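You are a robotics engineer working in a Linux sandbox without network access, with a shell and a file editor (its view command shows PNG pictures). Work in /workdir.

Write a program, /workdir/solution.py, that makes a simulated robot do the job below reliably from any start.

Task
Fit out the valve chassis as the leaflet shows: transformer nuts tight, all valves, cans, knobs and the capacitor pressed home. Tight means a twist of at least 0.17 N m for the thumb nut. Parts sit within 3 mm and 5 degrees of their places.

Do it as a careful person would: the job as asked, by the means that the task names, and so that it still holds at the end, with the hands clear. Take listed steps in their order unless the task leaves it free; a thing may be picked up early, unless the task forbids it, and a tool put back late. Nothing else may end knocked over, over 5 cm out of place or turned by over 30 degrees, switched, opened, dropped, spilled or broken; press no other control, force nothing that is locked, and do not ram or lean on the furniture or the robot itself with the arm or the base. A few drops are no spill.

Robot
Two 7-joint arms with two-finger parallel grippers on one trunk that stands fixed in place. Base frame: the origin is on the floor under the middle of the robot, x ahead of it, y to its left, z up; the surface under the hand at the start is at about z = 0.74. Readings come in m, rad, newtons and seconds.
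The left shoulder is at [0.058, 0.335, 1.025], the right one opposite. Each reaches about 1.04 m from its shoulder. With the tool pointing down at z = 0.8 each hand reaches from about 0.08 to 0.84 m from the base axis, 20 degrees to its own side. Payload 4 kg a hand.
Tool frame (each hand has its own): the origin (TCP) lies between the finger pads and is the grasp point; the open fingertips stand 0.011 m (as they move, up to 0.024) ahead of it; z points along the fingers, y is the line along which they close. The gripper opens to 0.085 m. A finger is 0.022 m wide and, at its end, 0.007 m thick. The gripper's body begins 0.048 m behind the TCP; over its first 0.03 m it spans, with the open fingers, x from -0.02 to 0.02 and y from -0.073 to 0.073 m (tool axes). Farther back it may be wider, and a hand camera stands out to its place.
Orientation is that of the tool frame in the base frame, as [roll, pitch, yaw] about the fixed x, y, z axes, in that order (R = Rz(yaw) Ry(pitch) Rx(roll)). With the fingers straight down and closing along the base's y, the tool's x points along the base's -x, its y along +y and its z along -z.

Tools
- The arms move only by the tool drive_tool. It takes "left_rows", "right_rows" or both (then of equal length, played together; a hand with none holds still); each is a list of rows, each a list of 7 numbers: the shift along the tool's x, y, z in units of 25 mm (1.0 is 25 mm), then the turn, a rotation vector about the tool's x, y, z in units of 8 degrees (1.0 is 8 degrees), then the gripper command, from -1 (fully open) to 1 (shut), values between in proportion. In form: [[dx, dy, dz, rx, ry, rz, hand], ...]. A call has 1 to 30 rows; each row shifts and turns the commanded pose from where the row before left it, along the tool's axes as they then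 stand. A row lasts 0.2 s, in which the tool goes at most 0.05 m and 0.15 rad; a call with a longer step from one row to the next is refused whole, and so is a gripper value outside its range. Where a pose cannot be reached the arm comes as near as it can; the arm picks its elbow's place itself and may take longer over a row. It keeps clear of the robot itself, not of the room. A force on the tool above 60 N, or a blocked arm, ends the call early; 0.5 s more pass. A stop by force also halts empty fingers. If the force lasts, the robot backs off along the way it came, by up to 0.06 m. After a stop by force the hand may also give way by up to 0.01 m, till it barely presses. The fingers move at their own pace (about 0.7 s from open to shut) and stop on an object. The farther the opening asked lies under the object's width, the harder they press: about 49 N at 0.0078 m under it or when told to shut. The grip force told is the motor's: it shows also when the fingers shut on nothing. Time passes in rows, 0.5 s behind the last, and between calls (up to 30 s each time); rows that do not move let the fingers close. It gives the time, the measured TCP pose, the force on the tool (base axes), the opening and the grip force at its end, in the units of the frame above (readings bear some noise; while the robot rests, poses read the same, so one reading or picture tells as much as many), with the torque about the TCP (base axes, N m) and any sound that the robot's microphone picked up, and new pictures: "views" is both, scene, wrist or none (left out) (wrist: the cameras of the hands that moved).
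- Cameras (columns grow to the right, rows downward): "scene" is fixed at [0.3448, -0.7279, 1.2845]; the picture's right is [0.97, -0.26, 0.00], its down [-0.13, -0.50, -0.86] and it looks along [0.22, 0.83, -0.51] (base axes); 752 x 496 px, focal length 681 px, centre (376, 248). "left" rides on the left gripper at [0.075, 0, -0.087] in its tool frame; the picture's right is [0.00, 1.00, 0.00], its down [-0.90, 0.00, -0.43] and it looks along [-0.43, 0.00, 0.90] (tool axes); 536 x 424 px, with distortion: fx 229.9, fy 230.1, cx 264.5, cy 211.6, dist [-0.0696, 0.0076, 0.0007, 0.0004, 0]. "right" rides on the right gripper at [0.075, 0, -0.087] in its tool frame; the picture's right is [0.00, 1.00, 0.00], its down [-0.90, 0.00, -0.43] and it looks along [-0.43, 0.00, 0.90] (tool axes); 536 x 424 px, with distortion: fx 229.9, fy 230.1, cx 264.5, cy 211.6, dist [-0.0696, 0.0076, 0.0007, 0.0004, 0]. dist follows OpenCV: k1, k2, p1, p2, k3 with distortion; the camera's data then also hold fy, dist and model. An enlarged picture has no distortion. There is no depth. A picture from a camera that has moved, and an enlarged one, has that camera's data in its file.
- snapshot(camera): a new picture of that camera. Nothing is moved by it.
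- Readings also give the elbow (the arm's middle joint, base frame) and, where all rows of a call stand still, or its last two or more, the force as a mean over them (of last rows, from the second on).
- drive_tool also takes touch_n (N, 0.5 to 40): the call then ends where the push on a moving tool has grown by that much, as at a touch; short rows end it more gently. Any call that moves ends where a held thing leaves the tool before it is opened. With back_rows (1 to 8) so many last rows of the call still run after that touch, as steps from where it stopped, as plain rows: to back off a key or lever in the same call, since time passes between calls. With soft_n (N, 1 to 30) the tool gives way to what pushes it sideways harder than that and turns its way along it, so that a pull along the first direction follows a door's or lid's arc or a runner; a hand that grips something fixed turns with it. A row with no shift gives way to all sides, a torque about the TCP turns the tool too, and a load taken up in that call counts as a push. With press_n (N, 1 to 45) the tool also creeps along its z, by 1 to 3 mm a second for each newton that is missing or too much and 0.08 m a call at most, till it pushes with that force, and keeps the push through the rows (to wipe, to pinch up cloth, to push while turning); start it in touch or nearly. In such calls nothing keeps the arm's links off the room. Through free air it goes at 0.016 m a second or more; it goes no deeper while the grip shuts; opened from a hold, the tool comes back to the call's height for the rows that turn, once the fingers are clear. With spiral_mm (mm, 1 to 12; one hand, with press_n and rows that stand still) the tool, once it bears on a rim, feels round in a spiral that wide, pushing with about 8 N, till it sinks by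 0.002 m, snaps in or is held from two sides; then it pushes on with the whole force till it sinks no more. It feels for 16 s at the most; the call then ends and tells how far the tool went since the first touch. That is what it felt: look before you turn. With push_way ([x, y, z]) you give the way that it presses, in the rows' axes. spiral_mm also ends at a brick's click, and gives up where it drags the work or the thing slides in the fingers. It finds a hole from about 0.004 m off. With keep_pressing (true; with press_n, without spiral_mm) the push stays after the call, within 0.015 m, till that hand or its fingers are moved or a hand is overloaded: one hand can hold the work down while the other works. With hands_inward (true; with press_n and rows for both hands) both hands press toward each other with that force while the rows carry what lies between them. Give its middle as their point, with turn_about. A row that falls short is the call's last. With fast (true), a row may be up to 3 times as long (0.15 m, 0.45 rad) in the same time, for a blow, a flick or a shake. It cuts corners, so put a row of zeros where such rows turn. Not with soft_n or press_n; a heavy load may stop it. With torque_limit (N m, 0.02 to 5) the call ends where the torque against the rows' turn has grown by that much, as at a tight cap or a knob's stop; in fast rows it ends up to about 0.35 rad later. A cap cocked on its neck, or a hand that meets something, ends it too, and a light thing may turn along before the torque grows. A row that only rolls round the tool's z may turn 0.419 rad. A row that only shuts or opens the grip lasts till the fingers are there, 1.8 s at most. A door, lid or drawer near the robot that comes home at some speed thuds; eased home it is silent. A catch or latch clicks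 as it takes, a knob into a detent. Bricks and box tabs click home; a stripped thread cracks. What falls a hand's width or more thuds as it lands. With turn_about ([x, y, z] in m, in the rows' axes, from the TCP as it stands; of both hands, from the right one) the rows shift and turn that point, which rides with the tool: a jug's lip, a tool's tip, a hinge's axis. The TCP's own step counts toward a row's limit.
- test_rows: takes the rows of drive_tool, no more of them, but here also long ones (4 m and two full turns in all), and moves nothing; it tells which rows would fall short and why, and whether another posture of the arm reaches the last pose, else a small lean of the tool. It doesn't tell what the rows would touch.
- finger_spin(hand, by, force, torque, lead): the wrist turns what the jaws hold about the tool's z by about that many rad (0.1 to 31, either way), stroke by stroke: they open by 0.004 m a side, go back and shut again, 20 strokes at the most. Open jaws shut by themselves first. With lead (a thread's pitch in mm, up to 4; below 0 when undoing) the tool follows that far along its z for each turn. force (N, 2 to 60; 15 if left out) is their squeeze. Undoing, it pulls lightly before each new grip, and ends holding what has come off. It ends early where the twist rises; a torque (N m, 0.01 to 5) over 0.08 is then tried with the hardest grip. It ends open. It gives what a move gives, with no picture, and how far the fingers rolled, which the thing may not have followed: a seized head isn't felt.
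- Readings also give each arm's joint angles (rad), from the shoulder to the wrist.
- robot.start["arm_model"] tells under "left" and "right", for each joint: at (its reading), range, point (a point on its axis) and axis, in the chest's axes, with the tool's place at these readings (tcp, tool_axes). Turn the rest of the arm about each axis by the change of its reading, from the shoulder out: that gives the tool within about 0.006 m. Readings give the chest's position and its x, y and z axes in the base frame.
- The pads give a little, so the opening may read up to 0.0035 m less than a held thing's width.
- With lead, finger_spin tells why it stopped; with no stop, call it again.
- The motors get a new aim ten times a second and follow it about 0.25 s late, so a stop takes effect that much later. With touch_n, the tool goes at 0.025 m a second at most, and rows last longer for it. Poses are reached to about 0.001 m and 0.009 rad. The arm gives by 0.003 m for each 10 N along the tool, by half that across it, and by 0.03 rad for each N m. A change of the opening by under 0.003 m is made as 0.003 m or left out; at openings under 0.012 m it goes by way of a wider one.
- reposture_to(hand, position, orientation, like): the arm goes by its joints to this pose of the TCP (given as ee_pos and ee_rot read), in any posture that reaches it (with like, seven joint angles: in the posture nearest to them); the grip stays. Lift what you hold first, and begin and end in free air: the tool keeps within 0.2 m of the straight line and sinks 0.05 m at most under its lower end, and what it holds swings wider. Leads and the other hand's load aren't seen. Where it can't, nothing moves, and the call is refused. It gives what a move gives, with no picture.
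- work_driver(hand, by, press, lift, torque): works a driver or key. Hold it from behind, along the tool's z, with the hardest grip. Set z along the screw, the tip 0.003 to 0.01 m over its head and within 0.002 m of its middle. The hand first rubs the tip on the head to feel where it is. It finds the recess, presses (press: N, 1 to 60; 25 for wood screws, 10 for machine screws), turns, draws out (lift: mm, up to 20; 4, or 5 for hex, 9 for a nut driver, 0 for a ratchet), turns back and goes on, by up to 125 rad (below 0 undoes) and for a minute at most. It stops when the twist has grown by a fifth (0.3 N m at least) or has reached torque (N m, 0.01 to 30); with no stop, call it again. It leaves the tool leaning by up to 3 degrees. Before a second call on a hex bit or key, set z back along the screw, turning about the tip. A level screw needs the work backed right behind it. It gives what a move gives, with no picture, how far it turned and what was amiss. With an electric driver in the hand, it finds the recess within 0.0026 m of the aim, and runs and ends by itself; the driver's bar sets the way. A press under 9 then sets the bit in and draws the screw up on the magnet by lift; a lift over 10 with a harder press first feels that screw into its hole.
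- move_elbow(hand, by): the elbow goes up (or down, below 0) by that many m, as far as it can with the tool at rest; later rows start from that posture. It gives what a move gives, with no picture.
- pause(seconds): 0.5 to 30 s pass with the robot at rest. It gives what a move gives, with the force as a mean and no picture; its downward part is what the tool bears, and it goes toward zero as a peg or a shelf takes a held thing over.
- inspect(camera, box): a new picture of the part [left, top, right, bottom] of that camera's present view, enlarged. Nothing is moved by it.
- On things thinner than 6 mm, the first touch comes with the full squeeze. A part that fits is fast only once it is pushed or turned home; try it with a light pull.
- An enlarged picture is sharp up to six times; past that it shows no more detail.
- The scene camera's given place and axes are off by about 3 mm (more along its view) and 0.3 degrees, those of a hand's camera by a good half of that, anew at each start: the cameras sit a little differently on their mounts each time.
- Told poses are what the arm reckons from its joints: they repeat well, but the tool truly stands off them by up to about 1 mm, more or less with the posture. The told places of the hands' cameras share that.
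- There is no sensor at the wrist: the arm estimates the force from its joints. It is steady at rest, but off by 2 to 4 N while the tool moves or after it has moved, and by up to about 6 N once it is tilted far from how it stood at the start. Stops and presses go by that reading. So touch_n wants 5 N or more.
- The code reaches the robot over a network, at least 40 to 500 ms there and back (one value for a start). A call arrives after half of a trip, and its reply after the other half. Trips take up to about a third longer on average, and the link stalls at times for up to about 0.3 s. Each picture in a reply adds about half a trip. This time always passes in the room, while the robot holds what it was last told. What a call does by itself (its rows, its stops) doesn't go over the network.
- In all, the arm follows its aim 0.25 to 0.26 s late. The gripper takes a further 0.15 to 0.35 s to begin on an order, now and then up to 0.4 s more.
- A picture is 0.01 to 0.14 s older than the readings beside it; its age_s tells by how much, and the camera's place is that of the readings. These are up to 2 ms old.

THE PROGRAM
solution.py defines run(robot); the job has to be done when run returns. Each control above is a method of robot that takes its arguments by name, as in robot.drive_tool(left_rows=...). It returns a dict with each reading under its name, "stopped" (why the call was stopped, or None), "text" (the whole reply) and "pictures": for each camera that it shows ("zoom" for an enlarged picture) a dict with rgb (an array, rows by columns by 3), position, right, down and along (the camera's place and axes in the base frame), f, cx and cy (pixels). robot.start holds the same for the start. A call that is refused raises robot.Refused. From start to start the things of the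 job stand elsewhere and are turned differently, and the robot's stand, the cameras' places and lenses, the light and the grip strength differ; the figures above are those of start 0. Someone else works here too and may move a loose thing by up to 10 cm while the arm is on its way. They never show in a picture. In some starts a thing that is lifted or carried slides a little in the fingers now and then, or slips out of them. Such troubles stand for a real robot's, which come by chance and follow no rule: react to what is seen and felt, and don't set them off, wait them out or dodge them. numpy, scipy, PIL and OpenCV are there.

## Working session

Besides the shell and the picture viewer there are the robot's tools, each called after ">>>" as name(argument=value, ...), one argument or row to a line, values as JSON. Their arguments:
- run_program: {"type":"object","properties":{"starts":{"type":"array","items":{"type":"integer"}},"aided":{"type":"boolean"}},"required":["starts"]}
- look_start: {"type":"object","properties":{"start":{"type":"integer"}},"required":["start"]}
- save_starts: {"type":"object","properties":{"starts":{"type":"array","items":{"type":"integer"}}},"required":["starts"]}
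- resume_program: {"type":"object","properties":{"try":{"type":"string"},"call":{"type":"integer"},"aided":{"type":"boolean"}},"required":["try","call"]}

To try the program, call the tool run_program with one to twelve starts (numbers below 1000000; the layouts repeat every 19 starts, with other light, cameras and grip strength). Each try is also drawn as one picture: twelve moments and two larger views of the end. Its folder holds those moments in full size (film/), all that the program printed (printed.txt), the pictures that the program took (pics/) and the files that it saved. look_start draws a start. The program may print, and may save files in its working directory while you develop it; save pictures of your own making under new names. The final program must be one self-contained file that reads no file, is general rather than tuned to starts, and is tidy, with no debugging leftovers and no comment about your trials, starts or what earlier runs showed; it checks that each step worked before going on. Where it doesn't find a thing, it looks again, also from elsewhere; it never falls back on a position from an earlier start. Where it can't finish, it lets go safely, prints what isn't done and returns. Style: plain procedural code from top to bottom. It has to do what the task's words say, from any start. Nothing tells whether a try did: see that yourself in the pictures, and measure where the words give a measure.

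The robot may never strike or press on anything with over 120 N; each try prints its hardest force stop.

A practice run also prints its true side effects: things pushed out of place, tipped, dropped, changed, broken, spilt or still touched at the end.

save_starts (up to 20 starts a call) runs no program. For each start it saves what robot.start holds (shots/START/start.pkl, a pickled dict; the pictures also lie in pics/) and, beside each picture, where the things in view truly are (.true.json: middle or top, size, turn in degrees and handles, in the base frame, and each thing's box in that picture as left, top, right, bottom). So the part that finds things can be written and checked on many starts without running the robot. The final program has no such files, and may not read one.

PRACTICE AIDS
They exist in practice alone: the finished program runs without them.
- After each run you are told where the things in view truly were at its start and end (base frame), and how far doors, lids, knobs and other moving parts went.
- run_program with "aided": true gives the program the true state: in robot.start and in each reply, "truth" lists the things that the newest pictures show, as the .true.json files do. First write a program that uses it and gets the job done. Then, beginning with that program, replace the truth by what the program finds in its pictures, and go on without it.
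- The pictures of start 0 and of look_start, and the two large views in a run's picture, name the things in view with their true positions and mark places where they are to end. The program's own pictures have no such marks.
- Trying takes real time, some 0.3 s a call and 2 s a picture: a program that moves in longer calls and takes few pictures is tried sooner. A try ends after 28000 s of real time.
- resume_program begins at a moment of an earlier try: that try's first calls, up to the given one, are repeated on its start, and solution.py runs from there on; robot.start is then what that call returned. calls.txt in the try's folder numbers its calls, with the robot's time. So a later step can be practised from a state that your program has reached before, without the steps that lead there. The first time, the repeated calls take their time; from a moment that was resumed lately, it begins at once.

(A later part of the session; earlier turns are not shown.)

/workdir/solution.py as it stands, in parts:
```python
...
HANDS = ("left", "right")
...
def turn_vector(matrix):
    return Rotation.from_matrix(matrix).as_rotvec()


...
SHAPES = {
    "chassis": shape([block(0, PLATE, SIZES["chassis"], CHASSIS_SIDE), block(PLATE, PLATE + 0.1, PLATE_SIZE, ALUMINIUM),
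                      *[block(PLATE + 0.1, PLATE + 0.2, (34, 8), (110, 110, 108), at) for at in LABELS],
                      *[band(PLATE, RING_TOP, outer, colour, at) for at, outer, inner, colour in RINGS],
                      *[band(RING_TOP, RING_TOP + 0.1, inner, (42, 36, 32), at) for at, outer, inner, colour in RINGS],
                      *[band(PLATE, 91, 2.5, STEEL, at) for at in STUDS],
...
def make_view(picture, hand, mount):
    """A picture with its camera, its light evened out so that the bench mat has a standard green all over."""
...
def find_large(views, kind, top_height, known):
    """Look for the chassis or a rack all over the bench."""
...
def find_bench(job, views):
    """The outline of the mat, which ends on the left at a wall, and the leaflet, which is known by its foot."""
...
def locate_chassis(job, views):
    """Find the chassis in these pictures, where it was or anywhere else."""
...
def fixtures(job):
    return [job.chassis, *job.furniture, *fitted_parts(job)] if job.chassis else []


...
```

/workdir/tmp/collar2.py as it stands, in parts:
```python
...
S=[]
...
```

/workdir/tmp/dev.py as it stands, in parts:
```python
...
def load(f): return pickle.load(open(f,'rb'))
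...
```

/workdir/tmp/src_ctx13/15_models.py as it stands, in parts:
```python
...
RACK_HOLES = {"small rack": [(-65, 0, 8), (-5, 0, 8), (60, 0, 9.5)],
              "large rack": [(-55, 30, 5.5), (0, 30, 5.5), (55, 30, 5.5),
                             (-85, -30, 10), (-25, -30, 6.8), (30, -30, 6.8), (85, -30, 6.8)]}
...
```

```bash
cd /workdir && cat src/50_look.py
```

```text
# ---------------------------------------------------------------- looking

def look(job, hand, point, zoom=2.0):
    """An enlarged picture round a point."""
    position, axes = pose_of(job, hand)
    local = ((point - position) @ axes - CAMERA_AT) @ CAMERA_AXES
    half = np.round(PICTURE_SIZE / 2 / zoom)
    middle = np.round(np.clip(local[:2] / local[2] * FOCAL + PICTURE_SIZE / 2, half, PICTURE_SIZE - half))
    reply = job.robot.inspect(camera=hand, box=np.r_[middle - half, middle + half].astype(int).tolist())
    return make_view(reply["pictures"]["zoom"], hand, job.mount[hand])


def viewpoint(hand, spot, distance, roll=0.0):
    """A pose from which the hand's camera sees a spot past the fingers, as nearly from above as the arm allows."""
    outward = unit((spot - SHOULDER[hand]) * [1, 1, 0])
    poses = []
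    for lean in np.radians([0, -7, 7, -14, 14, 21, 28, 35]):
        axes = turn(lean * np.cross(outward, UP)) @ tool_axes(yawed(roll) @ outward, -UP)
        poses.append((spot - axes @ (distance * unit([-0.12, 0, 1]) + CAMERA_AT), axes))
    return min(poses, key=lambda pose: max(strain(hand, pose), 0.8))


def sweep(job):
    """Pictures of the whole bench, taken with both hands, from other spots each time."""
    ahead, aside = [(0, 0), (0.04, -0.06), (-0.03, 0.04)][job.sweeps % 3]
    job.sweeps += 1
    views = []
    for i, y in enumerate((0.55, 0.35, 0.15)):
        for x in (0.42, 0.62, 0.82)[::(-1) ** i]:
            spots = {"left": np.array([x + ahead, min(y + aside, 0.55), TABLE]),
                     "right": np.array([x + ahead, y + aside - 0.6, TABLE])}
            travel(job, {hand: viewpoint(hand, spots[hand], 0.36) for hand in HANDS}, LOOK_SLACK)
            views += [look(job, hand, spots[hand]) for hand in HANDS]
    return views


def calibration_views(job):
    """The chassis seen by each hand with its wrist rolled both ways, which shows how the camera sits."""
    views = []
    for hand in HANDS:
        spots = [spot_on(job.chassis, x, 0, PLATE) for x in (-40, 40)]
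        spot = min(spots, key=lambda spot: np.linalg.norm(spot - SHOULDER[hand]))
        for roll in (1.9, -1.9):
            send(job, hand, viewpoint(hand, spot, 0.27, roll), LOOK_SLACK)
            views.append(look(job, hand, spot))
    return views


def survey(job):
    """Find the chassis, what stands round it and all loose parts anew."""
    job.opening = dict.fromkeys(HANDS, 0.06)
    views = sweep(job)
    locate_chassis(job, views)
    find_bench(job, views)
    if not job.calibrated:
        views += calibration_views(job)
        for reach in (0.008, 0.003):
            job.calibrated = fit_chassis(job, views, reach, calibrate=True) > 15
    for kind in RACK_HOLES:
        found = find_large(views, kind, SHAPES[kind].length, fixtures(job))
        if found.fit > 0.5:
            tops = views_of(views, found, fixtures(job), 3, 900, 0.14)
            job.furniture.append(refine(tops, found, 0.006, (1, 0.5, 0.25)))
    job.loose = find_parts(job, views)


def find_chassis_again(job, hand):
    """Look with the free hand all round the place where the chassis was last seen."""
    spots = [spot_on(job.chassis, x, 0, PLATE) for x in (-110, 0, 110)]
    views = []
    for spot in spots:
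        send(job, hand, viewpoint(hand, spot, 0.36), LOOK_SLACK)
        views.append(look(job, hand, spot))
    locate_chassis(job, views)


def look_closely(job, hand, part):
    """Check a part from near by, and correct its place and its turn. Gives the picture."""
    view = look(job, hand, part.centre)
    known = fixtures(job) + [other for other in job.loose if other is not part]
    tops = views_of([view], part, known, 1, 1500, 0.14)
    found = right_way_up(view, known, refine(tops, part, 0.015, (9, 5, 3, 1.5, 0.7) if has_heading(part) else ()))
    in_place = np.linalg.norm(found.centre - part.centre) < 0.006
    if found.fit < (0.3 if in_place else 0.45) - 0.12 * on_chassis(job, part) - 0.08 * times_missed(job, part):
        job.ghosts.append(part)
        raise Trouble(f"the {part.kind} is no longer where it was")
    found = refine(tops, right_way_round([view], known, found), 0.005, (1.5, 0.7) if has_heading(found) else ())
    part.centre, part.axes = found.centre, found.axes
    return view


def look_at_end(job, hand, can):
    """Find out which end of a lying can or flat part is its base, by a slanting look at the end that shows best."""
    model, solids, options = SHAPES[can.kind], obstacles(job, can), []
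    for way, aside in product((can, flipped(can)), (0, -0.3, 0.3, -0.6, 0.6)):
        axis = way.axes[:, 2]
        sight, end = unit(0.5 * axis + aside * np.cross(UP, axis) - UP), can.centre - axis * model.length / 2
        hidden = max(0.008 - clearance(end - np.linspace(0.002, 0.15, 30)[:, None] * sight, solids), 0)
        for angle, back in product(np.radians(np.arange(0, 360, 30)), (0.15, 0.45)):
            axes = tool_axes(heading(angle), sight) @ turn([0, back, 0])
            pose = end - 0.24 * sight - axes @ CAMERA_AT, axes
            cost = 10 * strain(hand, pose) ** 4 + 1000 * hidden + abs(aside) + apart(job.aim[hand], pose)[1]
            options.append((cost, pose, way))
    options.sort(key=lambda option: option[0])
    _, pose, way = next((option for option in options if room_at(solids, [option[1]], FULL_OPEN) > 0.02), options[0])
    can.axes = way.axes
    send(job, hand, pose, LOOK_SLACK)
    view = look_closely(job, hand, can)
    if can.kind in CANS and is_lying(can) and not base_shows(view, can):
        swap_ends(can)
```

```bash
cd /workdir && python3 - <<'E'
import cv2,numpy as np
L=[]
for n in (497,533,535,571,606,673,710,744,812):
    im=cv2.imread(f'runs/044_start420/pics/{n:03d}_zoom.png');im=cv2.resize(im,(430,340));cv2.putText(im,str(n),(3,16),0,.6,(0,255,255),2);L.append(im)
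cv2.imwrite('tmp/m.png',np.vstack([np.hstack(L[i:i+3]) for i in (0,3,6)]))
E
```

```text
(no output)
```

View /workdir/tmp/m.png

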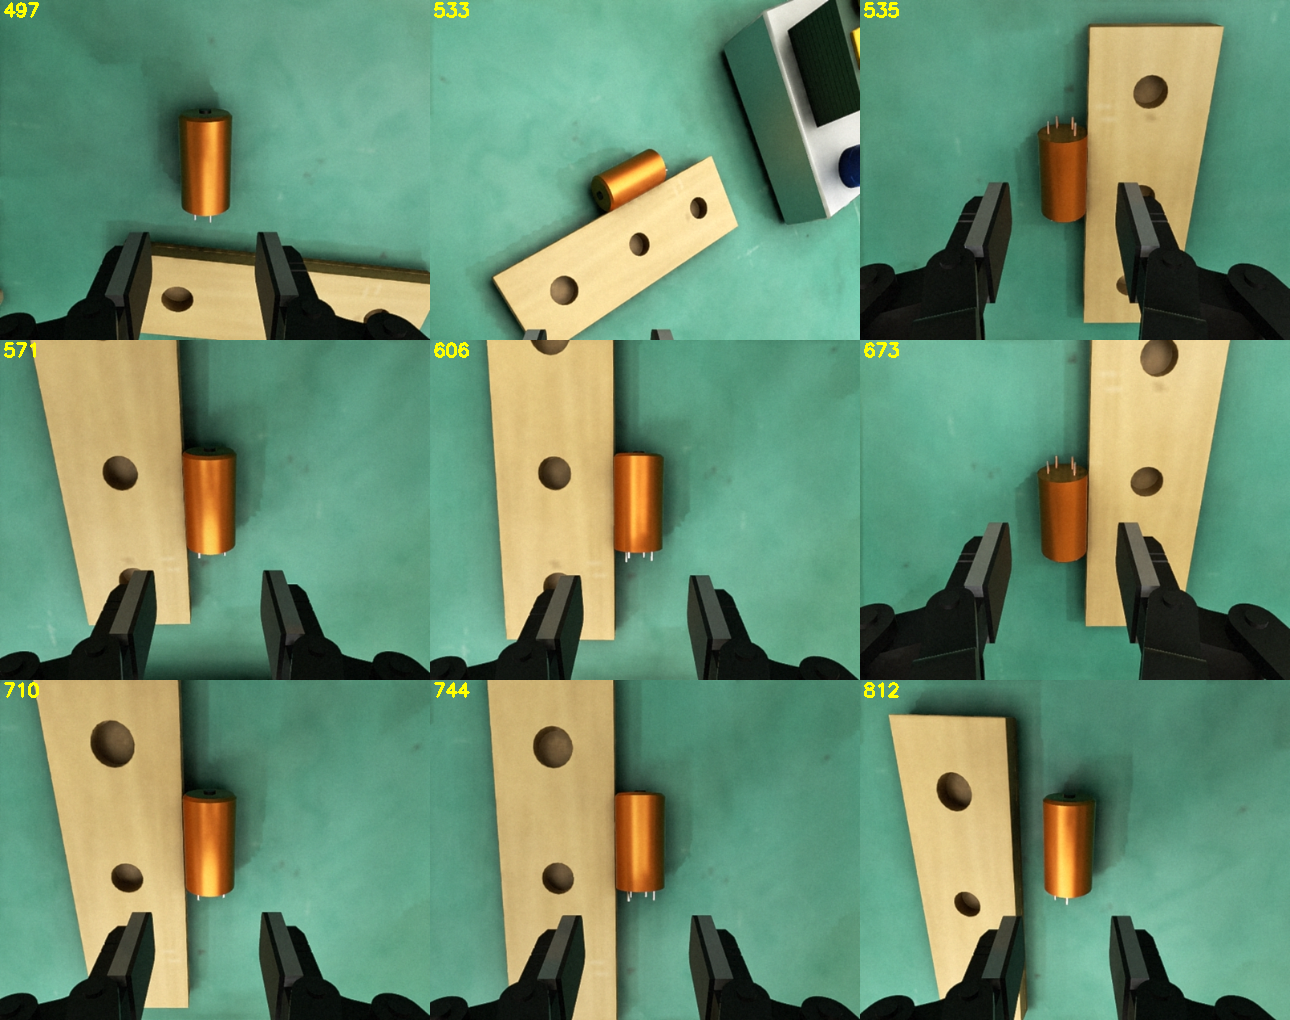

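```bash
cd /workdir && cat src/40_find.py; grep -n "RACK\|rack" src/10_head.py src/15_models.py src/30_camera.py
```

```text
# ---------------------------------------------------------------- finding things

def awkwardness(view, places):
    """Low for a camera that looks straight down on a place and has it well inside its picture."""
    aside, margin = np.linalg.norm((places - view.position)[..., :2], axis=-1), margin_in(view, places)
    return aside + np.maximum(55 - margin, 0) * 0.004 + (margin < 1)


def bench_map(views, height, scale, known=()):
    """All pictures joined into one map at this height, each place taken from the camera nearest above it.

    It also tells how strange a place looks, beside the known things, to any camera near by, and to which."""
    middle, half = np.array([0.63, 0.08, height]), np.array([0.39, 0.74])
    whole = top_view(views[0], middle, half, scale)
    rows, columns = whole.seen.shape
    whole.position, whole.focal, whole.centre = middle + 100 * UP, 100 * scale, np.array([columns // 2, rows // 2])
    whole.places = back_project(whole, np.dstack(np.meshgrid(np.arange(columns), np.arange(rows))), height)
    whole.strange, whole.witness = np.zeros((rows, columns), np.float32), np.zeros((rows, columns), int)
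    awkward = np.array([awkwardness(view, whole.places).astype(np.float32) for view in views])
    nearest, least = awkward.argmin(0), awkward.min(0)
    for i, view in enumerate(views):
        top = set_background(top_view(view, middle, half, scale), known)
        whole.image[nearest == i], whole.seen[nearest == i] = top.image[nearest == i], top.seen[nearest == i]
        stranger = (top.rest > whole.strange) & (awkward[i] < least + 0.05)
        whole.strange[stranger], whole.witness[stranger] = top.rest[stranger], i
    return set_background(whole, [])


def best_of(items):
    return max(items, key=lambda item: item.fit)


def match_all(tops, item, reach):
    matches = [match(top, item, reach) for top in tops]
    found = thing(item.kind, np.mean([each.centre for each in matches], axis=0), item.axes)
    found.fit = np.mean([each.fit for each in matches])
    return found


def refine(tops, item, reach, steps=(8, 4, 2, 1)):
    """Shift and turn a thing, in ever smaller steps of degrees, till it fits these top views best."""
    best = match_all(tops, item, reach)
    for step in np.radians(steps):
        turned = [thing(best.kind, best.centre, yawed(angle) @ best.axes) for angle in (-step, step)]
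        best = best_of([best] + [match_all(tops, each, 0.004) for each in turned])
    return best


def find_large(views, kind, top_height, known):
    """Look for the chassis or a rack all over the bench."""
    whole = set_background(bench_map(views, TABLE + top_height, 250), known)
    centre = [0.63, 0.08, TABLE + SHAPES[kind].length / 2]
    rough = [match(whole, thing(kind, centre, yawed(angle)), 0.8) for angle in np.radians(np.arange(0, 360, 7.2))]
    rough.sort(key=lambda item: item.fit)
    fine = [set_background(bench_map(views, TABLE + top_height, 500), known)]
    return best_of([refine(fine, item, 0.012, (3, 1.5, 0.7, 0.4)) for item in rough[-3:]])


def find_bench(job, views):
    """The outline of the mat, which ends on the left at a wall, and the leaflet, which is known by its foot."""
    whole = bench_map(views, TABLE, 500, [job.chassis])
    red, blue, brightness = np.moveaxis(cv2.blur(whole.image, (3, 3)), -1, 0)
    green = whole.seen & (np.hypot(red, blue) < 0.6)
    mat = cv2.morphologyEx(green.astype(np.uint8), cv2.MORPH_OPEN, np.ones((9, 9))) > 0
    job.outline = cv2.convexHull(whole.places[mat][:, :2].astype(np.float32))
    job.wall = whole.places[mat.sum(1) > 0.4 * mat.sum(1).max(), 0, 1].max()
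    white = whole.seen & (np.hypot(red - 1.7, blue - 0.3) < 0.6) & (brightness > -0.15)
    paper = (white & (whole.strange > 1.5) & (whole.places[..., 0] > 0.7)).astype(np.uint8)
    paper = cv2.morphologyEx(cv2.morphologyEx(paper, cv2.MORPH_OPEN, np.ones((9, 2))), cv2.MORPH_CLOSE, np.ones((5, 5)))
    front = whole.places[np.arange(len(paper)), paper.argmax(1)][paper.any(1)]
    job.furniture, most = [], 50
    for angle in np.radians(np.arange(-20, 20.1, 0.5)) if len(front) else ():
        depth, along, _ = (front @ yawed(angle)).T
        in_line = np.abs(depth - depth[:, None]) < 0.004
        together = in_line & (np.abs(along - along[:, None] - LEAFLET_WIDTH / 2) < LEAFLET_WIDTH / 2 + 0.002)
        foot = front[together[together.sum(1).argmax()]]
        if len(foot) > most:
            job.furniture, most = [thing("leaflet", (foot[0] + foot[-1]) / 2, yawed(angle))], len(foot)


def on_bench(job, point):
    """Whether a point lies on the open mat, short of the clutter at its back."""
    leaflet = [solid for item in job.furniture if item.kind == "leaflet" for solid in solids_of(item)]
    inside = cv2.pointPolygonTest(job.outline, point[:2].tolist(), True)
    return point[0] < FAR_EDGE - 0.035 and inside > 0.004 and clearance(point[None], leaflet) > 0


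def sight_landmarks(job, view, hiding, reach):
    """The chassis's landmarks that a picture shows, each with its pixel."""
    scale = min(2000, 1.2 * view.focal / (view.position[2] - TABLE - PLATE / 1000))
    top = top_view(view, spot_on(job.chassis, 0, 0, PLATE), 0.2, scale)
    weights = np.float32([0.3, 0.3, 1.0])
    image, expected = weights * top.image, weights * render(top, [job.chassis, *fitted_parts(job), *hiding])[..., :3]
    half, span = int(0.018 * scale), int(reach * scale)
    sightings = []
    for mark in [mark for mark in LANDMARKS if all(place[:2] != mark[:2] for _, place in job.fitted)]:
        point = spot_on(job.chassis, *mark)
        pixel = project(top, point)
        u, v = np.round(pixel).astype(int)
        window = np.s_[v - half - span:v + half + span + 1, u - half - span:u + half + span + 1]
        patch = np.s_[v - half:v + half + 1, u - half:u + half + 1]
        if margin_in(top, point) > half + span + 1 and top.seen[patch][2:-2, 2:-2].all():
            scores = cv2.matchTemplate(image[window], expected[patch], cv2.TM_CCOEFF_NORMED)
            x, y, fraction = peak(scores)
            if scores[y, x] > 0.72 and scores[y, x] == scores.max():
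                sightings.append((mark, project(view, back_project(top, pixel + (x, y) + fraction - span, point[2]))))
    return sightings


def fit_chassis(job, views, reach, hiding=(), calibrate=False):
    """Place the chassis by its landmarks, and tell how many of them agree.

    With `calibrate` it measures how the cameras sit, allowing for the two arms' reckonings to differ by a shift."""
    seen = [(view, sight_landmarks(job, view, hiding, reach)) for view in views]
    seen = [(view, *map(np.array, zip(*sightings))) for view, sightings in seen if sightings]
    if sum(len(marks) for _, marks, _ in seen) < 2:
        return 0
    centre, axes, told = job.chassis.centre, job.chassis.axes, np.vstack([marks for _, marks, _ in seen])
    doubt = np.where(np.abs(told[:, 0]) == PLATE_SIZE[0] / 2, 0.001, 0.0005)

    def misses(guess):
        job.chassis.centre, job.chassis.axes = centre + [guess[0], guess[1], 0], yawed(guess[2]) @ axes
        if calibrate:
            job.mount = dict(zip(HANDS, guess[5:].reshape(2, 6)))
        found = [back_project(remount(view, job.mount[view.hand]), pixels, TABLE + marks[:, 2:] / 1000)[:, :2]
                 + calibrate * SIDE[view.hand] * guess[3:5] for view, marks, pixels in seen]
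        return ((np.vstack(found) - spot_on(job.chassis, *told.T)[:, :2]) / doubt[:, None]).ravel()

    spread = np.r_[0.002, 0.002, 0.005, 0.001, 0.001, ([0.002] * 3 + [0.003] * 3) * 2 * calibrate]
    start = np.r_[np.zeros(5), np.concatenate([job.mount[hand] for hand in HANDS])][:len(spread)]
    answer = least_squares(lambda guess: np.r_[misses(guess), guess / spread], start, x_scale=spread, loss="soft_l1").x
    agreeing = (np.hypot(*misses(answer).reshape(-1, 2).T) < 3).sum()
    for view in views:
        remount(view, job.mount[view.hand])
    return agreeing


def locate_chassis(job, views):
    """Find the chassis in these pictures, where it was or anywhere else."""
    if not job.chassis or fit_chassis(job, views, 0.008) < 10:
        earlier, job.chassis = job.chassis, find_large(views, "chassis", PLATE / 1000, [])
        if fit_chassis(job, views, 0.008) < 6:
            job.chassis = earlier
            raise Trouble("the chassis is not to be seen")


def fitted_parts(job):
    return [thing(kind, spot_on(job.chassis, *place), job.chassis.axes) for kind, place in job.fitted]


def fixtures(job):
    return [job.chassis, *job.furniture, *fitted_parts(job)] if job.chassis else []


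def floor_at(job, point):
    """The height of what a part rests on here: the bench, a rack, the chassis's plate or the transformer on it."""
    boxes = [solids_of(item)[0] for item in fixtures(job) if item.kind in SIZES]
    return max([TABLE] + [centre[2] + half[2] for centre, axes, half in boxes
                          if (np.abs((point - centre) @ axes) < half)[:2].all()])


def on_chassis(job, part):
    return floor_at(job, part.centre) > TABLE + 0.03


def is_lying(part):
    return abs(part.axes[2, 2]) < 0.5


def has_heading(part):
    return is_lying(part) or part.kind == "transformer"


def capsized(part):
    return part.kind in FLAT_PARTS and part.axes[2, 2] < 0.5


def flipped(part):
    return thing(part.kind, part.centre, part.axes @ HALF_TURN)


def swap_ends(can):
    """Take a can's other end for its base. Its body stays where it is, so its pins go to that end."""
    can.centre, can.axes = can.centre + can.axes[:, 2] * 0.0065 * (SHAPES[can.kind].pins > 0), can.axes @ HALF_TURN


def resting_turns(kind):
    """The turns in which a part can rest. Of a lying can's two ends either may be its base."""
    model, on_side = SHAPES[kind], turn([0, np.pi / 2, 0])
    on_end = [np.eye(3)] + [HALF_TURN] * (not model.dome)
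    yaws = [yawed(angle) for angle in np.radians(np.arange(0, 360, 18))]
    if kind == "transformer":
        return ([yaw @ axes for axes in on_end for yaw in yaws[:10]]
                + [yaw @ axes for axes in (on_side, on_side @ yawed(np.pi / 2)) for yaw in yaws])
    return on_end + [yaw @ on_side for yaw in yaws[:20 if model.dome or kind == "nut" else 10]]


def resting_poses(job, kind, view, place):
    """The ways in which a part seen toward this place may be resting: on the bench, a rack or the chassis."""
    pixel, poses = project(view, place), []
    for floor, pins_at in ((0.0, 0.0), (0.015, 0.0085), (0.045, 0.051), (0.082, 0.082)):
        if not floor or abs(floor_at(job, back_project(view, pixel, TABLE + floor + 0.012)) - TABLE - floor) < 0.001:
            for axes in resting_turns(kind):
                base = pins_at if SHAPES[kind].pins and axes[2, 2] > 0.5 else floor
                poses.append(thing(kind, back_project(view, pixel, TABLE + base + half_height(kind, axes)), axes))
    return poses


def overlap(a, b):
    """Whether two parts would take up the same room."""
    core = a.centre + np.linspace(-0.33, 0.33, 7)[:, None] * SHAPES[a.kind].length * a.axes[:, 2]
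    return clearance(core, solids_of(b)) < 0.5 * SHAPES[a.kind].radius


def views_of(views, part, known, most, scale, half=0.09):
    """Top views round a part, from the cameras nearest above it that see it past the known things."""
    neighbours = [item for item in known if item.kind in PARTS and np.linalg.norm(item.centre - part.centre) < 0.12]
    solids, ray = [solid for item in neighbours for solid in solids_of(item)], np.linspace(0.02, 0.1, 9)[:, None]
    near = sorted(views, key=lambda view: awkwardness(view, part.centre))[:most + 1]
    near = near[:1] + [view for view in near[1:] if margin_in(view, part.centre) >= 50]
    clear = [view for view in near if clearance(part.centre + ray * unit(view.position - part.centre), solids) > 0]
    return [set_background(top_view(view, part.centre, half, scale), known) for view in (clear or near)[:most]]


def brightness_at(view, points):
    pixels = project(view, points).astype(np.float32)
    return cv2.remap(view.image[..., 2], pixels[..., 0], pixels[..., 1], cv2.INTER_LINEAR)


def base_shows(view, can):
    """Whether the end of a lying can that is taken for its base shows thin bright pins, or a dark opening."""
    model, axis = SHAPES[can.kind], can.axes[:, 2]
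    across = can.centre - axis * model.length / 2 + np.linspace(-0.012, 0.012, 61)[:, None] * np.cross(UP, axis)
    if not model.pins:
        return brightness_at(view, across[16:-16] + np.linspace(-0.005, 0.005, 7)[:, None, None] * UP).mean() < -1.85
    profile = brightness_at(view, across + np.linspace(0.0015, 0.006, 10)[:, None, None] * axis).mean(0, keepdims=True)
    return cv2.morphologyEx(profile, cv2.MORPH_TOPHAT, np.ones((1, 7)))[0, 7:-7].max() > 0.2


def top_shows(view, can):
    """Whether a can on end has its top up: the capacitor's isn't blue, and the others have a ring round a dark spot."""
    face = top_view(view, can.centre + UP * SHAPES[can.kind].length / 2, 0.0165, 2000).image
    if can.kind == "capacitor":
        return np.median(face[23:-23, 23:-23, 1]) < 1.45
    shade = cv2.blur(face @ np.float32([0.3, 0, 1]), (5, 5))
    ring = np.abs(np.hypot(*np.indices((23, 23)) - 11) - 11) < 0.6
    return (cv2.erode(shade, np.uint8(ring)) - shade)[13:-13, 13:-13].max() > 0.3


def collar_shows(view, nut):
    """Whether more than a narrow hole breaks the even face of a nut that stands on end."""
    face = top_view(view, nut.centre + 0.008 * UP, 0.0095, 4000).image
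    face = face[np.hypot(*np.indices(face.shape[:2]) - len(face) // 2) <= len(face) // 2]
    return (np.linalg.norm((face - np.median(face, axis=0)) * [0.2, 0.2, 1], axis=1) > 0.3).mean() > 0.15


def wafer_brightness(view, valve):
    """How bright a lying valve is all across, just above its pins, where the pale wafer should be."""
    model, axis, angles = SHAPES[valve.kind], valve.axes[:, 2], np.linspace(-0.7, 0.7, 15)
    facing = tool_axes(view.position - valve.centre, axis).T[:2]
    arc = model.radius * np.column_stack([np.cos(angles), np.sin(angles)]) @ facing
    arcs = valve.centre + (np.linspace(0.005, 0.012, 15)[:, None, None] - model.length / 2) * axis + arc
    return min(np.convolve(np.percentile(brightness_at(view, arcs), 25, axis=1), np.ones(5) / 5, "valid").max(), 0.3)


def right_way_round(views, known, part):
    """A lying valve, or a can or nut on end that is seen from above, with its base where the pictures show it."""
    view = min(views, key=lambda view: awkwardness(view, part.centre))
    if part.kind in (*CANS, "nut") and not is_lying(part) and unit(view.position - part.centre)[2] > 0.65:
        upright = top_shows(view, part) if part.kind in CANS else not collar_shows(view, part)
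        return thing(part.kind, part.centre, np.eye(3) if upright else HALF_TURN)
    if not is_lying(part) or not SHAPES[part.kind].dome:
        return part
    top, = views_of([view], part, known, 1, 1400)
    ways = [match(top, way, 0.008) for way in (part, flipped(part))]
    return max(ways, key=lambda way: way.fit + 0.3 * wafer_brightness(view, way))


def right_way_up(view, known, part):
    """A part resting in the way that fits the picture best; in a tie, as it was thought to.

    Which end of a long part or of a standing nut is its base is not decided here."""
    foot, pixel = part.centre[2] - half_height(part.kind, part.axes), project(view, part.centre)
    coarse, fine = (views_of([view], part, known, 1, scale, 0.14) for scale in (600, 2000))
    ways = [thing(part.kind, back_project(view, pixel, foot + half_height(part.kind, axes)), axes)
            for axes in resting_turns(part.kind)]
    ways = [best_of([match_all(coarse, way, 0.012) for way in group])
            for _, group in groupby(ways, lambda way: np.round(way.axes[2]).tolist())]
    ways += [flipped(way) for way in ways if is_lying(way)]
    ways = [refine(fine, way, 0.005, (6, 3, 1.5) if has_heading(way) else ()) for way in ways]
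    best = max(ways, key=lambda way: way.fit + 0.01 * (way.axes[:, 2] @ part.axes[:, 2] > 0.7))
    if part.kind not in FLAT_PARTS:
        return best if is_lying(best) != is_lying(part) and best.fit > max(part.fit + 0.08, 0.7) else part
    return part if part.kind == "nut" and not is_lying(best) and not is_lying(part) else best


def merit(part):
    """A match's fit beside what is usual for its kind, less a doubt where it rests in an unlikely way."""
    doubt = 0.05 * capsized(part) if part.kind in FLAT_PARTS else 0.15 * (not is_lying(part))
    return part.fit / USUAL_FIT.get(part.kind, 0.85) - doubt


def rests_soundly(job, part):
    """Whether a part's lowest point is at the height of what lies under it."""
    foot = part.centre[2] - half_height(part.kind, part.axes)
    return on_bench(job, part.centre) and abs(foot - floor_at(job, part.centre)) < 0.01


def candidates_at(job, views, view, place, kinds, known):
    """The likeliest parts, of these kinds, to be what a picture shows at a place."""
    top = set_background(top_view(view, place, 0.11, 330), known)
    rough = []
    for kind in kinds:
        matches = [match(top, pose, SHAPES[kind].length / 3 + 0.01) for pose in resting_poses(job, kind, view, place)]
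        matches = sorted((part for part in matches if part.fit > 0.1), key=merit, reverse=True)
        for lying in (True, False):
            rough += islice((part for part in matches if is_lying(part) == lying and rests_soundly(job, part)), 1)
    return [refine(views_of(views, part, known, 2, 700), part, 0.006, (6, 3)) for part in sorted(rough, key=merit)[-4:]]


def likeliest_set(candidates, credits, wanted):
    """The candidates of the highest credit in all that neither overlap nor outnumber their kind."""
    if not candidates:
        return []
    clashes = [np.isin(range(len(candidates)), (i, j)) for (i, a), (j, b) in combinations(enumerate(candidates), 2)
               if np.linalg.norm(a.centre - b.centre) < 0.07 and (overlap(a, b) or overlap(b, a))]
    kinds = [[part.kind == kind for part in candidates] for kind in wanted]
    limits = np.array(kinds + clashes, float), 0, [*wanted.values()] + [1] * len(clashes)
    chosen = milp(-np.array(credits), integrality=1, bounds=(0, 1), constraints=limits).x
    return [part for part, taken in zip(candidates, chosen) if taken > 0.5]


def times_missed(job, part):
    """How often a part of this kind was looked for here in vain."""
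    return sum(ghost.kind == part.kind and overlap(part, ghost) for ghost in job.ghosts)


def credit_of(job, part):
    """How far a matched part is to be believed."""
    caps_a_valve = part.kind == "screening can" and part.axes[2, 2] > 0.5
    if any(overlap(part, other) and not (caps_a_valve and other.kind == "small valve") for other in fitted_parts(job)):
        return -1.0
    by_clutter = part.centre[0] > FAR_EDGE - 0.05
    return merit(part) - 0.15 * times_missed(job, part) - 0.1 * on_chassis(job, part) - 0.25 * by_clutter


def strange_spots(job, views, known, least):
    """The spots on the bench that the known things leave unexplained, each with the picture that shows it."""
    whole = bench_map(views, TABLE + 0.012, 500, known)
    blobs = cv2.GaussianBlur(cv2.erode(np.minimum(whole.strange, 5), np.ones((3, 3))), (0, 0), 3)
    seeds = (blobs == cv2.dilate(blobs, np.ones((13, 13)))) & (blobs > least)
    return [(views[i], place) for i, place in zip(whole.witness[seeds], whole.places[seeds]) if on_bench(job, place)]


def find_parts(job, views):
    """The loose parts: ever fainter spots are tried against each kind of which too few are found beyond doubt."""
    def others(part):
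        return fixtures(job) + [other for other in found if other is not part]

    wanted = {kind: SHAPES[kind].count - sum(fitted == kind for fitted, _ in job.fitted) for kind in PARTS}
    found, tried = [], [refine(views_of(views, part, fixtures(job), 2, 700), part, 0.004, (3,)) for part in job.loose]
    for faintest, least in ((0.7, 0.55), (0.4, 0.4), (0.1, 0.25)):
        sure = [part for part in found if credit_of(job, part) > 0.72]
        missing = [kind for kind in PARTS if sum(part.kind == kind for part in sure) < wanted[kind]]
        if not missing:
            break
        for view, place in strange_spots(job, views, fixtures(job) + sure, faintest):
            tried += candidates_at(job, views, view, place, missing, fixtures(job) + sure)
        for _ in range(2):
            likely = [part for part in tried if credit_of(job, part) > least]
            found = likeliest_set(likely, [credit_of(job, part) - 0.9 * least for part in likely], wanted)
            for part in found:
                part.fit = min(part.fit, match_all(views_of(views, part, others(part), 2, 700), part, 0.004).fit + 0.15)
    for i, part in enumerate(found):
        tops = views_of(views, part, others(part), 2, 1200)
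        found[i] = refine(tops, right_way_round(views, others(part), part), 0.004, (3, 1.5))
    return found
src/15_models.py:78:def rack(size, holes):
src/15_models.py:79:    return shape([block(0, 15, size, RACK_SIDE), block(15, 15.1, size, WOOD),
src/15_models.py:85:RACK_SIDE, CHASSIS_SIDE, BORE, COPPER = (66, 57, 26), (43, 68, 56), (40, 35, 15), (215, 130, 50)
src/15_models.py:95:RACK_HOLES = {"small rack": [(-65, 0, 8), (-5, 0, 8), (60, 0, 9.5)],
src/15_models.py:96:              "large rack": [(-55, 30, 5.5), (0, 30, 5.5), (55, 30, 5.5),
src/15_models.py:103:SIZES = {"chassis": (300, 160), "small rack": (190, 60), "large rack": (230, 120), "transformer": (52, 72)}
src/15_models.py:114:    "small rack": rack(SIZES["small rack"], RACK_HOLES["small rack"]),
src/15_models.py:115:    "large rack": rack(SIZES["large rack"], RACK_HOLES["large rack"]),
src/30_camera.py:103:    surfaces = features([MAT, WOOD, ALUMINIUM, RACK_SIDE, CHASSIS_SIDE])
```

```bash
cd /workdir && sed -n 1,150p src/30_camera.py; ls tmp/*.py | tr '\n' ' '; nproc
```

```text
# ---------------------------------------------------------------- pictures

def project(view, points):
    local = (np.asarray(points) - view.position) @ view.axes
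    return local[..., :2] / np.maximum(local[..., 2:], 0.01) * view.focal + view.centre


def back_project(view, pixels, height):
    """Where the rays through these pixels meet a level plane."""
    pixels = np.asarray(pixels, float)
    rays = np.concatenate([(pixels - view.centre) / view.focal, np.ones(pixels.shape[:-1] + (1,))], -1) @ view.axes.T
    return view.position + rays * ((height - view.position[2]) / rays[..., 2:])


def remount(view, mount):
    """Set a view's camera by the measured error of its mount."""
    view.position = view.told_position + view.told_axes @ mount[:3]
    view.axes = view.told_axes @ turn(mount[3:])
    return view


def make_view(picture, hand, mount):
    """A picture with its camera, its light evened out so that the bench mat has a standard green all over."""
    rgb = cv2.GaussianBlur(picture["rgb"].astype(np.float32), (0, 0), 0.7)
    sample = cv2.resize(rgb, None, fx=0.25, fy=0.25, interpolation=cv2.INTER_AREA)
    red, green, blue = np.moveaxis(sample, -1, 0)
    mat = (green > 1.35 * red) & (green > blue) & (blue > red) & (green > 35)
    light = np.tile(MAT.astype(np.float32), sample.shape[:2] + (1,))
    if mat.mean() > 0.04:
        blur = 0.25 * picture["f"] * 0.035 / (picture["position"][2] - TABLE)
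        weight = (cv2.erode(mat.astype(np.float32), np.ones((3, 3))) * (green / 140) ** 2)[..., None]
        usual = np.percentile(sample[mat], 70, axis=0)
        total = cv2.GaussianBlur(weight, (0, 0), blur)[..., None] + 0.02
        light = (cv2.GaussianBlur(sample * weight, (0, 0), blur) + 0.02 * usual) / total
    told = Rotation.from_matrix(np.column_stack([picture["right"], picture["down"], picture["along"]])).as_matrix()
    view = SimpleNamespace(hand=hand, image=features(rgb * cv2.resize(MAT / light, rgb.shape[1::-1])),
                           focal=picture["f"], centre=np.array([picture["cx"], picture["cy"]]) - 0.5,
                           told_position=np.array(picture["position"]), told_axes=told)
    return remount(view, mount)


def margin_in(view, points):
    """How many pixels inside the picture these points lie."""
    pixels = project(view, points)
    return np.minimum(pixels, np.array(view.image.shape[1::-1]) - 1 - pixels).min(-1)


def top_view(view, spot, half, scale):
    """The picture as if its camera looked straight down: at the height of `spot` it is a map of `scale` px/m."""
    def lens(camera):
        return np.array([[camera.focal, 0, camera.centre[0]], [0, camera.focal, camera.centre[1]], [0, 0, 1]])

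    size = 2 * np.round(np.broadcast_to(half, 2) * scale).astype(int) + 1
    top = SimpleNamespace(position=view.position, axes=HALF_TURN, focal=scale * (view.position[2] - spot[2]),
                          centre=size // 2 - (spot - view.position)[:2] * [scale, -scale])
    warp = lens(view) @ view.axes.T @ top.axes @ np.linalg.inv(lens(top))
    shrink = view.focal / top.focal
    source = cv2.GaussianBlur(view.image, (0, 0), 0.4 * shrink) if shrink > 1.5 else view.image
    flags = cv2.INTER_LINEAR | cv2.WARP_INVERSE_MAP
    top.image = cv2.warpPerspective(source, warp, size.tolist(), flags=flags)
    top.seen = cv2.warpPerspective(np.ones(source.shape[:2], np.float32), warp, size.tolist(), flags=flags) > 0.99
    return top


def draw(view, canvas, item):
    """Paint a thing as the camera would see it; the fourth channel marks its outline."""
    model = STANDING[item.kind] if item.kind in STANDING and not is_lying(item) else SHAPES[item.kind]
    pixels = np.round(8 * project(view, item.centre + model.points @ item.axes.T)).astype(np.int32)
    eye = (view.position - item.centre) @ item.axes[:, 2]
    distance = np.maximum(model.points[:, 0, 2] - eye, eye - model.points[:, -1, 2])
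    foot = item.centre[2] - half_height(item.kind, item.axes)
    seen_through = BACKDROPS[np.searchsorted([0.005, 0.03], foot - TABLE)]
    for i in np.argsort(-distance - (model.glass * SHAPES[item.kind].dome > 0), kind="stable"):
        colour = model.colours[i] + seen_through * [1, 1, model.glass[i], 0] * (model.glass[i] > 0)
        cv2.fillConvexPoly(canvas, cv2.convexHull(pixels[i]), colour.tolist(), shift=3)


def render(view, items):
    """What a top view would show of these things on the bare mat."""
    rows, columns = view.image.shape[:2]
    fine = SimpleNamespace(position=view.position, axes=view.axes, focal=2 * view.focal, centre=2 * view.centre + 0.5)
    canvas = np.zeros((2 * rows, 2 * columns, 4), np.float32)
    for item in sorted(items, key=lambda item: (item.kind in PARTS, -np.linalg.norm(item.centre - view.position))):
        draw(fine, canvas, item)
    return cv2.resize(canvas, (columns, rows), interpolation=cv2.INTER_AREA)


def template(top, item, border):
    """A thing alone as a top view would show it, and the pixel of that small picture's corner."""
    pixels = project(top, item.centre + SHAPES[item.kind].points.reshape(-1, 3) @ item.axes.T)
    corner = np.floor(pixels.min(0)).astype(int) - border
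    columns, rows = np.ceil(pixels.max(0)).astype(int) - corner + 1 + border
    window = SimpleNamespace(position=top.position, axes=top.axes, focal=top.focal, centre=top.centre - corner,
                             image=np.empty((rows, columns)))
    return render(window, [item]), corner


def set_background(top, items):
    """Prepare a top view for matching, given the things known to be there, whose shades and edges may be a bit off."""
    known = render(top, items)[..., :3].copy()
    surfaces = features([MAT, WOOD, ALUMINIUM, RACK_SIDE, CHASSIS_SIDE])
    mat, wood, *others = [np.abs(known - colour).sum(-1) < 0.01 for colour in surfaces]
    for plain in [top.seen & each for each in (wood, *others)]:
        if plain.sum() > 200:
            known[plain] += np.clip(np.median(top.image[plain] - known[plain], axis=0), -0.8, 0.8)
    image = np.where(top.seen[..., None], top.image, known)
    top.known, top.rest = known.copy(), ((image - known) ** 2).sum(-1)
    slack = int(np.ceil(0.001 * top.focal / (top.position[2] - TABLE)))
    for shift, axis in product((-slack, slack), (0, 1)) if items else ():
        beside = np.roll(known, shift, axis)
        rest = ((image - beside) ** 2).sum(-1)
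        better = rest < top.rest
        top.known[better], top.rest[better] = beside[better], rest[better]
    top.stack = np.dstack([2 * (image - top.known), (top.known ** 2 - image ** 2).sum(-1)])
    top.litter = np.where(mat | wood, top.rest, np.minimum(top.rest, 1.0))
    return top


def peak(scores):
    """Column and row of the best score, and the fraction of a pixel by which the true peak lies off them."""
    y, x = np.add(np.unravel_index(scores[1:-1, 1:-1].argmax(), np.subtract(scores.shape, 2)), 1)
    lines = scores[y, x - 1:x + 2], scores[y - 1:y + 2, x]
    return x, y, np.array([np.clip((a - c) / min(2 * (a - 2 * b + c), -1e-6), -0.5, 0.5) for a, b, c in lines])


def match(top, item, reach):
    """Slide a thing by up to `reach` to where it and a clean margin round it explain a top view best.

    Its fit is 1 at best, and 0 where it explains nothing."""
    scale = top.focal / (top.position[2] - item.centre[2])
    border, span = int(round(0.004 * scale)), int(np.ceil(reach * scale))
    picture, corner = template(top, item, border)
    rows, columns = picture.shape[:2]
    low = np.maximum(corner - span, 0)
    window = np.s_[low[1]:max(corner[1] + rows + span, 0), low[0]:max(corner[0] + columns + span, 0)]
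    found = thing(item.kind, item.centre, item.axes)
    if min(np.subtract(top.rest[window].shape, (rows, columns))) < 2:
        return found
    body = picture[..., 3]
    margin = cv2.dilate(body, cv2.getStructuringElement(cv2.MORPH_ELLIPSE, (2 * border + 1,) * 2)) - body
    scores = cv2.matchTemplate(top.stack[window], picture, cv2.TM_CCORR)
    scores -= cv2.matchTemplate(top.litter[window], margin, cv2.TM_CCORR)
    x, y, fraction = peak(scores)
    under = np.s_[low[1] + y:low[1] + y + rows, low[0] + x:low[0] + x + columns]
    contrast = picture[..., :3] - top.known[under] * picture[..., 3:]
    found.centre = back_project(top, project(top, item.centre) + low + (x, y) + fraction - corner, item.centre[2])
    found.fit = float(scores[y, x] / ((contrast ** 2).sum() + 1e-6))
    return found
tmp/aim.py tmp/align.py tmp/at.py tmp/base.py tmp/calcache.py tmp/calchk.py tmp/calcmp.py tmp/calcmp2.py tmp/calcmp3.py tmp/calib.py tmp/calraw.py tmp/closefit.py tmp/collar.py tmp/collar2.py tmp/collar3.py tmp/colours.py tmp/crop.py tmp/crops.py tmp/d1.py tmp/dev.py tmp/drops.py tmp/e1.py tmp/e10.py tmp/e11.py tmp/e2.py tmp/e3.py tmp/e4.py tmp/e5.py tmp/e6.py tmp/e7.py tmp/e8.py tmp/e9.py tmp/ed.py tmp/endcheck.py tmp/ends.py tmp/ends2.py tmp/ends3.py tmp/ends4.py tmp/ends5.py tmp/evaldrop.py tmp/evalfind.py tmp/evalflat.py tmp/evalnew.py tmp/fitch.py tmp/geo.py tmp/gives.py tmp/h3.py tmp/hard.py tmp/hover.py tmp/hover2.py tmp/hover4.py tmp/hover5.py tmp/hover6.py tmp/hovers.py tmp/joints.py tmp/jumps.py tmp/mksamples.py tmp/mktruth.py tmp/mock.py tmp/mont.py tmp/mosaic.py tmp/nutcrops.py tmp/nutcue.py tmp/nutpics.py tmp/nuts.py tmp/nutshow.py tmp/pics.py tmp/posturestudy.py tmp/presses.py tmp/ps2.py tmp/q.py tmp/ref.py tmp/replay.py tmp/see.py tmp/sl2.py tmp/sl3.py tmp/sl4.py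 tmp/sl5.py tmp/sl6.py tmp/solution_017.py tmp/solution_run031.py tmp/stand.py tmp/stand2.py tmp/stand3.py tmp/standlie.py tmp/t1.py tmp/t117.py tmp/t123.py tmp/t2.py tmp/t3.py tmp/t4.py tmp/t5.py tmp/t55.py tmp/t6.py tmp/t7.py tmp/t8.py tmp/t9.py tmp/t_tip.py tmp/top5.py tmp/top6.py tmp/touch.py tmp/truth.py tmp/tunelie.py tmp/v.py 2
```

```bash
cd /workdir && cat runs/044_start420/pics/533_zoom.json; echo; cat > tmp/racks.py <<'E'
import sys,glob,json,importlib.util,pickle,os
import numpy as np,cv2
from types import SimpleNamespace
sp=importlib.util.spec_from_file_location('S',os.environ.get('SOL','/workdir/solution.py'));S=importlib.util.module_from_spec(sp);sp.loader.exec_module(S)
cv2.setNumThreads(1)
def sweeps(d):
    fs=sorted(glob.glob(d+'/pics/*_zoom.json'),key=lambda f:int(f.split('/')[-1].split('_')[0]))
    cs=[json.load(open(f)) for f in fs];i=0
    while i+18<=len(fs):
        if all(c['position'][2]>1.065 for c in cs[i:i+18]) and all(cs[i+k]['position'][1]>cs[i+k+1]['position'][1]+.3 for k in range(0,18,2)):
            yield fs[i].split('/')[-1][:3],[S.make_view(dict(c,rgb=cv2.imread(f[:-4]+'png')[...,::-1]),S.HANDS[k%2],np.zeros(6)) for k,(c,f) in enumerate(zip(cs[i:i+18],fs[i:i+18]))];i+=18
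        else: i+=1
if __name__=='__main__':
  for d in sys.argv[1:]:
    job=SimpleNamespace(chassis=None,furniture=[],loose=[],fitted=[],mount={h:np.zeros(6) for h in S.HANDS})
    for n,views in sweeps(d):
        try: S.locate_chassis(job,views)
        except S.Trouble as t: print(d,n,t);continue
        S.find_bench(job,views);out=[('leaflet',len(job.furniture))]
        for kind in S.RACK_HOLES:
            f=S.find_large(views,kind,S.SHAPES[kind].length,S.fixtures(job));out.append((kind,round(f.fit,2),np.round(f.centre[:2],3).tolist(),round(float(np.degrees(S.turn_vector(f.axes)[2])))))
            if f.fit>.5: job.furniture.append(f)
        print(d[-3:],n,*out,flush=True)
E
time python3 tmp/racks.py runs/044_start420 runs/043_start401
```

```text
{"position": [0.6111, 0.5164, 0.9668], "right": [-0.4601, -0.7939, 0.3977], "down": [-0.8494, 0.524, 0.0634], "along": [-0.2586, -0.3086, -0.9153], "f": 422.7, "cx": 215.3, "cy": 371.0, "age_s": 0.033}
420 003 ('leaflet', 1) ('small rack', np.float64(0.93), [0.571, 0.407], 90) ('large rack', np.float64(0.92), [0.601, -0.211], 90)
420 096 ('leaflet', 1) ('small rack', np.float64(0.9), [0.569, 0.406], 90) ('large rack', np.float64(0.92), [0.601, -0.211], 90)
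420 190 ('leaflet', 1) ('small rack', np.float64(0.93), [0.57, 0.407], 90) ('large rack', np.float64(0.92), [0.6, -0.212], 90)
420 505 ('leaflet', 1) ('small rack', np.float64(0.88), [0.631, -0.232], 90) ('large rack', np.float64(0.85), [0.598, -0.21], 90)
420 540 ('leaflet', 1) ('small rack', np.float64(0.89), [0.567, 0.406], 89) ('large rack', np.float64(0.92), [0.601, -0.211], 90)
420 577 ('leaflet', 1) ('small rack', np.float64(0.88), [0.631, -0.189], -89) ('large rack', np.float64(0.86), [0.598, -0.214], 91)
420 612 ('leaflet', 1) ('small rack', np.float64(0.86), [0.631, -0.19], -90) ('large rack', np.float64(0.83), [0.598, -0.213], 91)
420 643 ('leaflet', 1) ('small rack', np.float64(0.87), [0.631, -0.232], 90) ('large rack', np.float64(0.84), [0.599, -0.21], 89)
420 679 ('leaflet', 1) ('small rack', np.float64(0.88), [0.631, -0.189], -89) ('large rack', np.float64(0.86), [0.598, -0.214], 91)
420 715 ('leaflet', 1) ('small rack', np.float64(0.88), [0.631, -0.232], 90) ('large rack', np.float64(0.86), [0.598, -0.21], 91)
420 750 ('leaflet', 1) ('small rack', np.float64(0.87), [0.631, -0.232], 90) ('large rack', np.float64(0.85), [0.599, -0.21], 91)
420 782 ('leaflet', 1) ('small rack', np.float64(0.93), [0.571, 0.407], 90) ('large rack', np.float64(0.92), [0.601, -0.212], 90)
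401 003 ('leaflet', 1) ('small rack', np.float64(0.94), [0.568, 0.405], 90) ('large rack', np.float64(0.97), [0.6, -0.209], 90)
real	2m2.803s
user	2m2.105s
sys	0m0.575s
```

```bash
cd /workdir && cp solution.py tmp/solution_run044.py && cp -r src tmp/src_run044 && sed -n 92,106p src/15_models.py && grep -n "RACK_HOLES" src/*.py
python3 - <<'E'
s=open('/workdir/tmp/solution_run044.py').read()
open('/workdir/tmp/sol_large_first.py','w').write(s.replace('for kind in RACK_HOLES:','for kind in RACK_HOLES:')+'\nRACK_HOLES=dict(reversed(RACK_HOLES.items()))\n')
E
export OMP_NUM_THREADS=1 OPENBLAS_NUM_THREADS=1
(SOL=/workdir/tmp/solution_run044.py python3 tmp/racks.py runs/043_* runs/044_* > tmp/racks_old.txt 2>&1 &) 
SOL=/workdir/tmp/sol_large_first.py timeout 570 python3 tmp/racks.py runs/043_* runs/044_* > tmp/racks_new.txt 2>&1; wc -l tmp/racks_*.txt
```

```text
           "small valve": (10.2, 5.3, (200, 198, 186), [(-40, -2), (40, -2), (120, -2)]),
           "coil can": (13.4, 9.2, (195, 115, 50), [(0, -2), (80, -2)])}
RINGS = [(at, outer, inner, colour) for outer, inner, colour, places in SOCKETS.values() for at in places]
RACK_HOLES = {"small rack": [(-65, 0, 8), (-5, 0, 8), (60, 0, 9.5)],
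              "large rack": [(-55, 30, 5.5), (0, 30, 5.5), (55, 30, 5.5),
                             (-85, -30, 10), (-25, -30, 6.8), (30, -30, 6.8), (85, -30, 6.8)]}
LANDMARKS = ([(*at, RING_TOP) for at, *_ in RINGS] + [(*at, PLATE) for at in SHAFTS + LABELS]
             + [(x * PLATE_SIZE[0] / 2, y * PLATE_SIZE[1] / 2, PLATE) for x in (-1, 1) for y in (-1, 1)])
LEAFLET_WIDTH, LEAFLET_SLANT, LEAFLET_LEAN = 0.411, 0.3, np.radians(30)
FLAT_PARTS, CANS = ("transformer", "nut", "knob"), ("capacitor", "screening can", "coil can")
USUAL_FIT = {"small valve": 0.72, "tall valve": 0.74, "large valve": 0.73, "screening can": 0.76}
SIZES = {"chassis": (300, 160), "small rack": (190, 60), "large rack": (230, 120), "transformer": (52, 72)}
EASEL = np.array([[x, y, z] for x, z in [(0, 0), (150, 260), (200, 0)] * 4 for y in (-205, 205)])
SHAPES = {
    "chassis": shape([block(0, PLATE, SIZES["chassis"], CHASSIS_SIDE), block(PLATE, PLATE + 0.1, PLATE_SIZE, ALUMINIUM),
src/15_models.py:95:RACK_HOLES = {"small rack": [(-65, 0, 8), (-5, 0, 8), (60, 0, 9.5)],
src/15_models.py:114:    "small rack": rack(SIZES["small rack"], RACK_HOLES["small rack"]),
src/15_models.py:115:    "large rack": rack(SIZES["large rack"], RACK_HOLES["large rack"]),
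src/50_look.py:61:    for kind in RACK_HOLES:
   53 tmp/racks_new.txt
   53 tmp/racks_old.txt
  106 total
```

```bash
cd /workdir && pgrep -fa racks.py; python3 - <<'E'
import re,numpy as np
def load(f):
    out={}
    for l in open(f):
        l=l.replace('np.float64','')
        m=dict((k,(float(a),float(x),float(y),int(t))) for k,a,x,y,t in re.findall(r"\('(\w+) rack', \(([-\d.]+)\), \[([-\d.]+), ([-\d.]+)\], (-?\d+)\)",l))
        if not m: print(l.strip());continue
        out[l[:7]]=m,l.count("('leaflet', 1)")
    return out
o,n=load('tmp/racks_old.txt'),load('tmp/racks_new.txt')
for k in o:
    if k in n:
        a,b=o[k][0],n[k][0]
        d=max(np.hypot(a[r][1]-b[r][1],a[r][2]-b[r][2]) for r in a)
        if d>.002 or min(b[r][0] for r in b)<.8 or not n[k][1]: print(k,a,b,n[k][1])
print(len(o),len(n),'least fits new',[min(v[0][r][0] for v in n.values()) for r in('small','large')])
E
```

```text
420 505 {'small': (0.88, 0.631, -0.232, 90), 'large': (0.85, 0.598, -0.21, 90)} {'large': (0.92, 0.601, -0.212, 90), 'small': (0.86, 0.567, 0.407, 91)} 1
420 577 {'small': (0.88, 0.631, -0.189, -89), 'large': (0.86, 0.598, -0.214, 91)} {'large': (0.92, 0.601, -0.211, 90), 'small': (0.87, 0.569, 0.407, 89)} 1
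420 612 {'small': (0.86, 0.631, -0.19, -90), 'large': (0.83, 0.598, -0.213, 91)} {'large': (0.9, 0.601, -0.211, 90), 'small': (0.86, 0.568, 0.407, 90)} 1
420 643 {'small': (0.87, 0.631, -0.232, 90), 'large': (0.84, 0.599, -0.21, 89)} {'large': (0.92, 0.602, -0.211, 90), 'small': (0.88, 0.568, 0.406, 90)} 1
420 679 {'small': (0.88, 0.631, -0.189, -89), 'large': (0.86, 0.598, -0.214, 91)} {'large': (0.92, 0.601, -0.212, 90), 'small': (0.87, 0.569, 0.407, 90)} 1
54 53 least fits new [0.86, 0.88]
```

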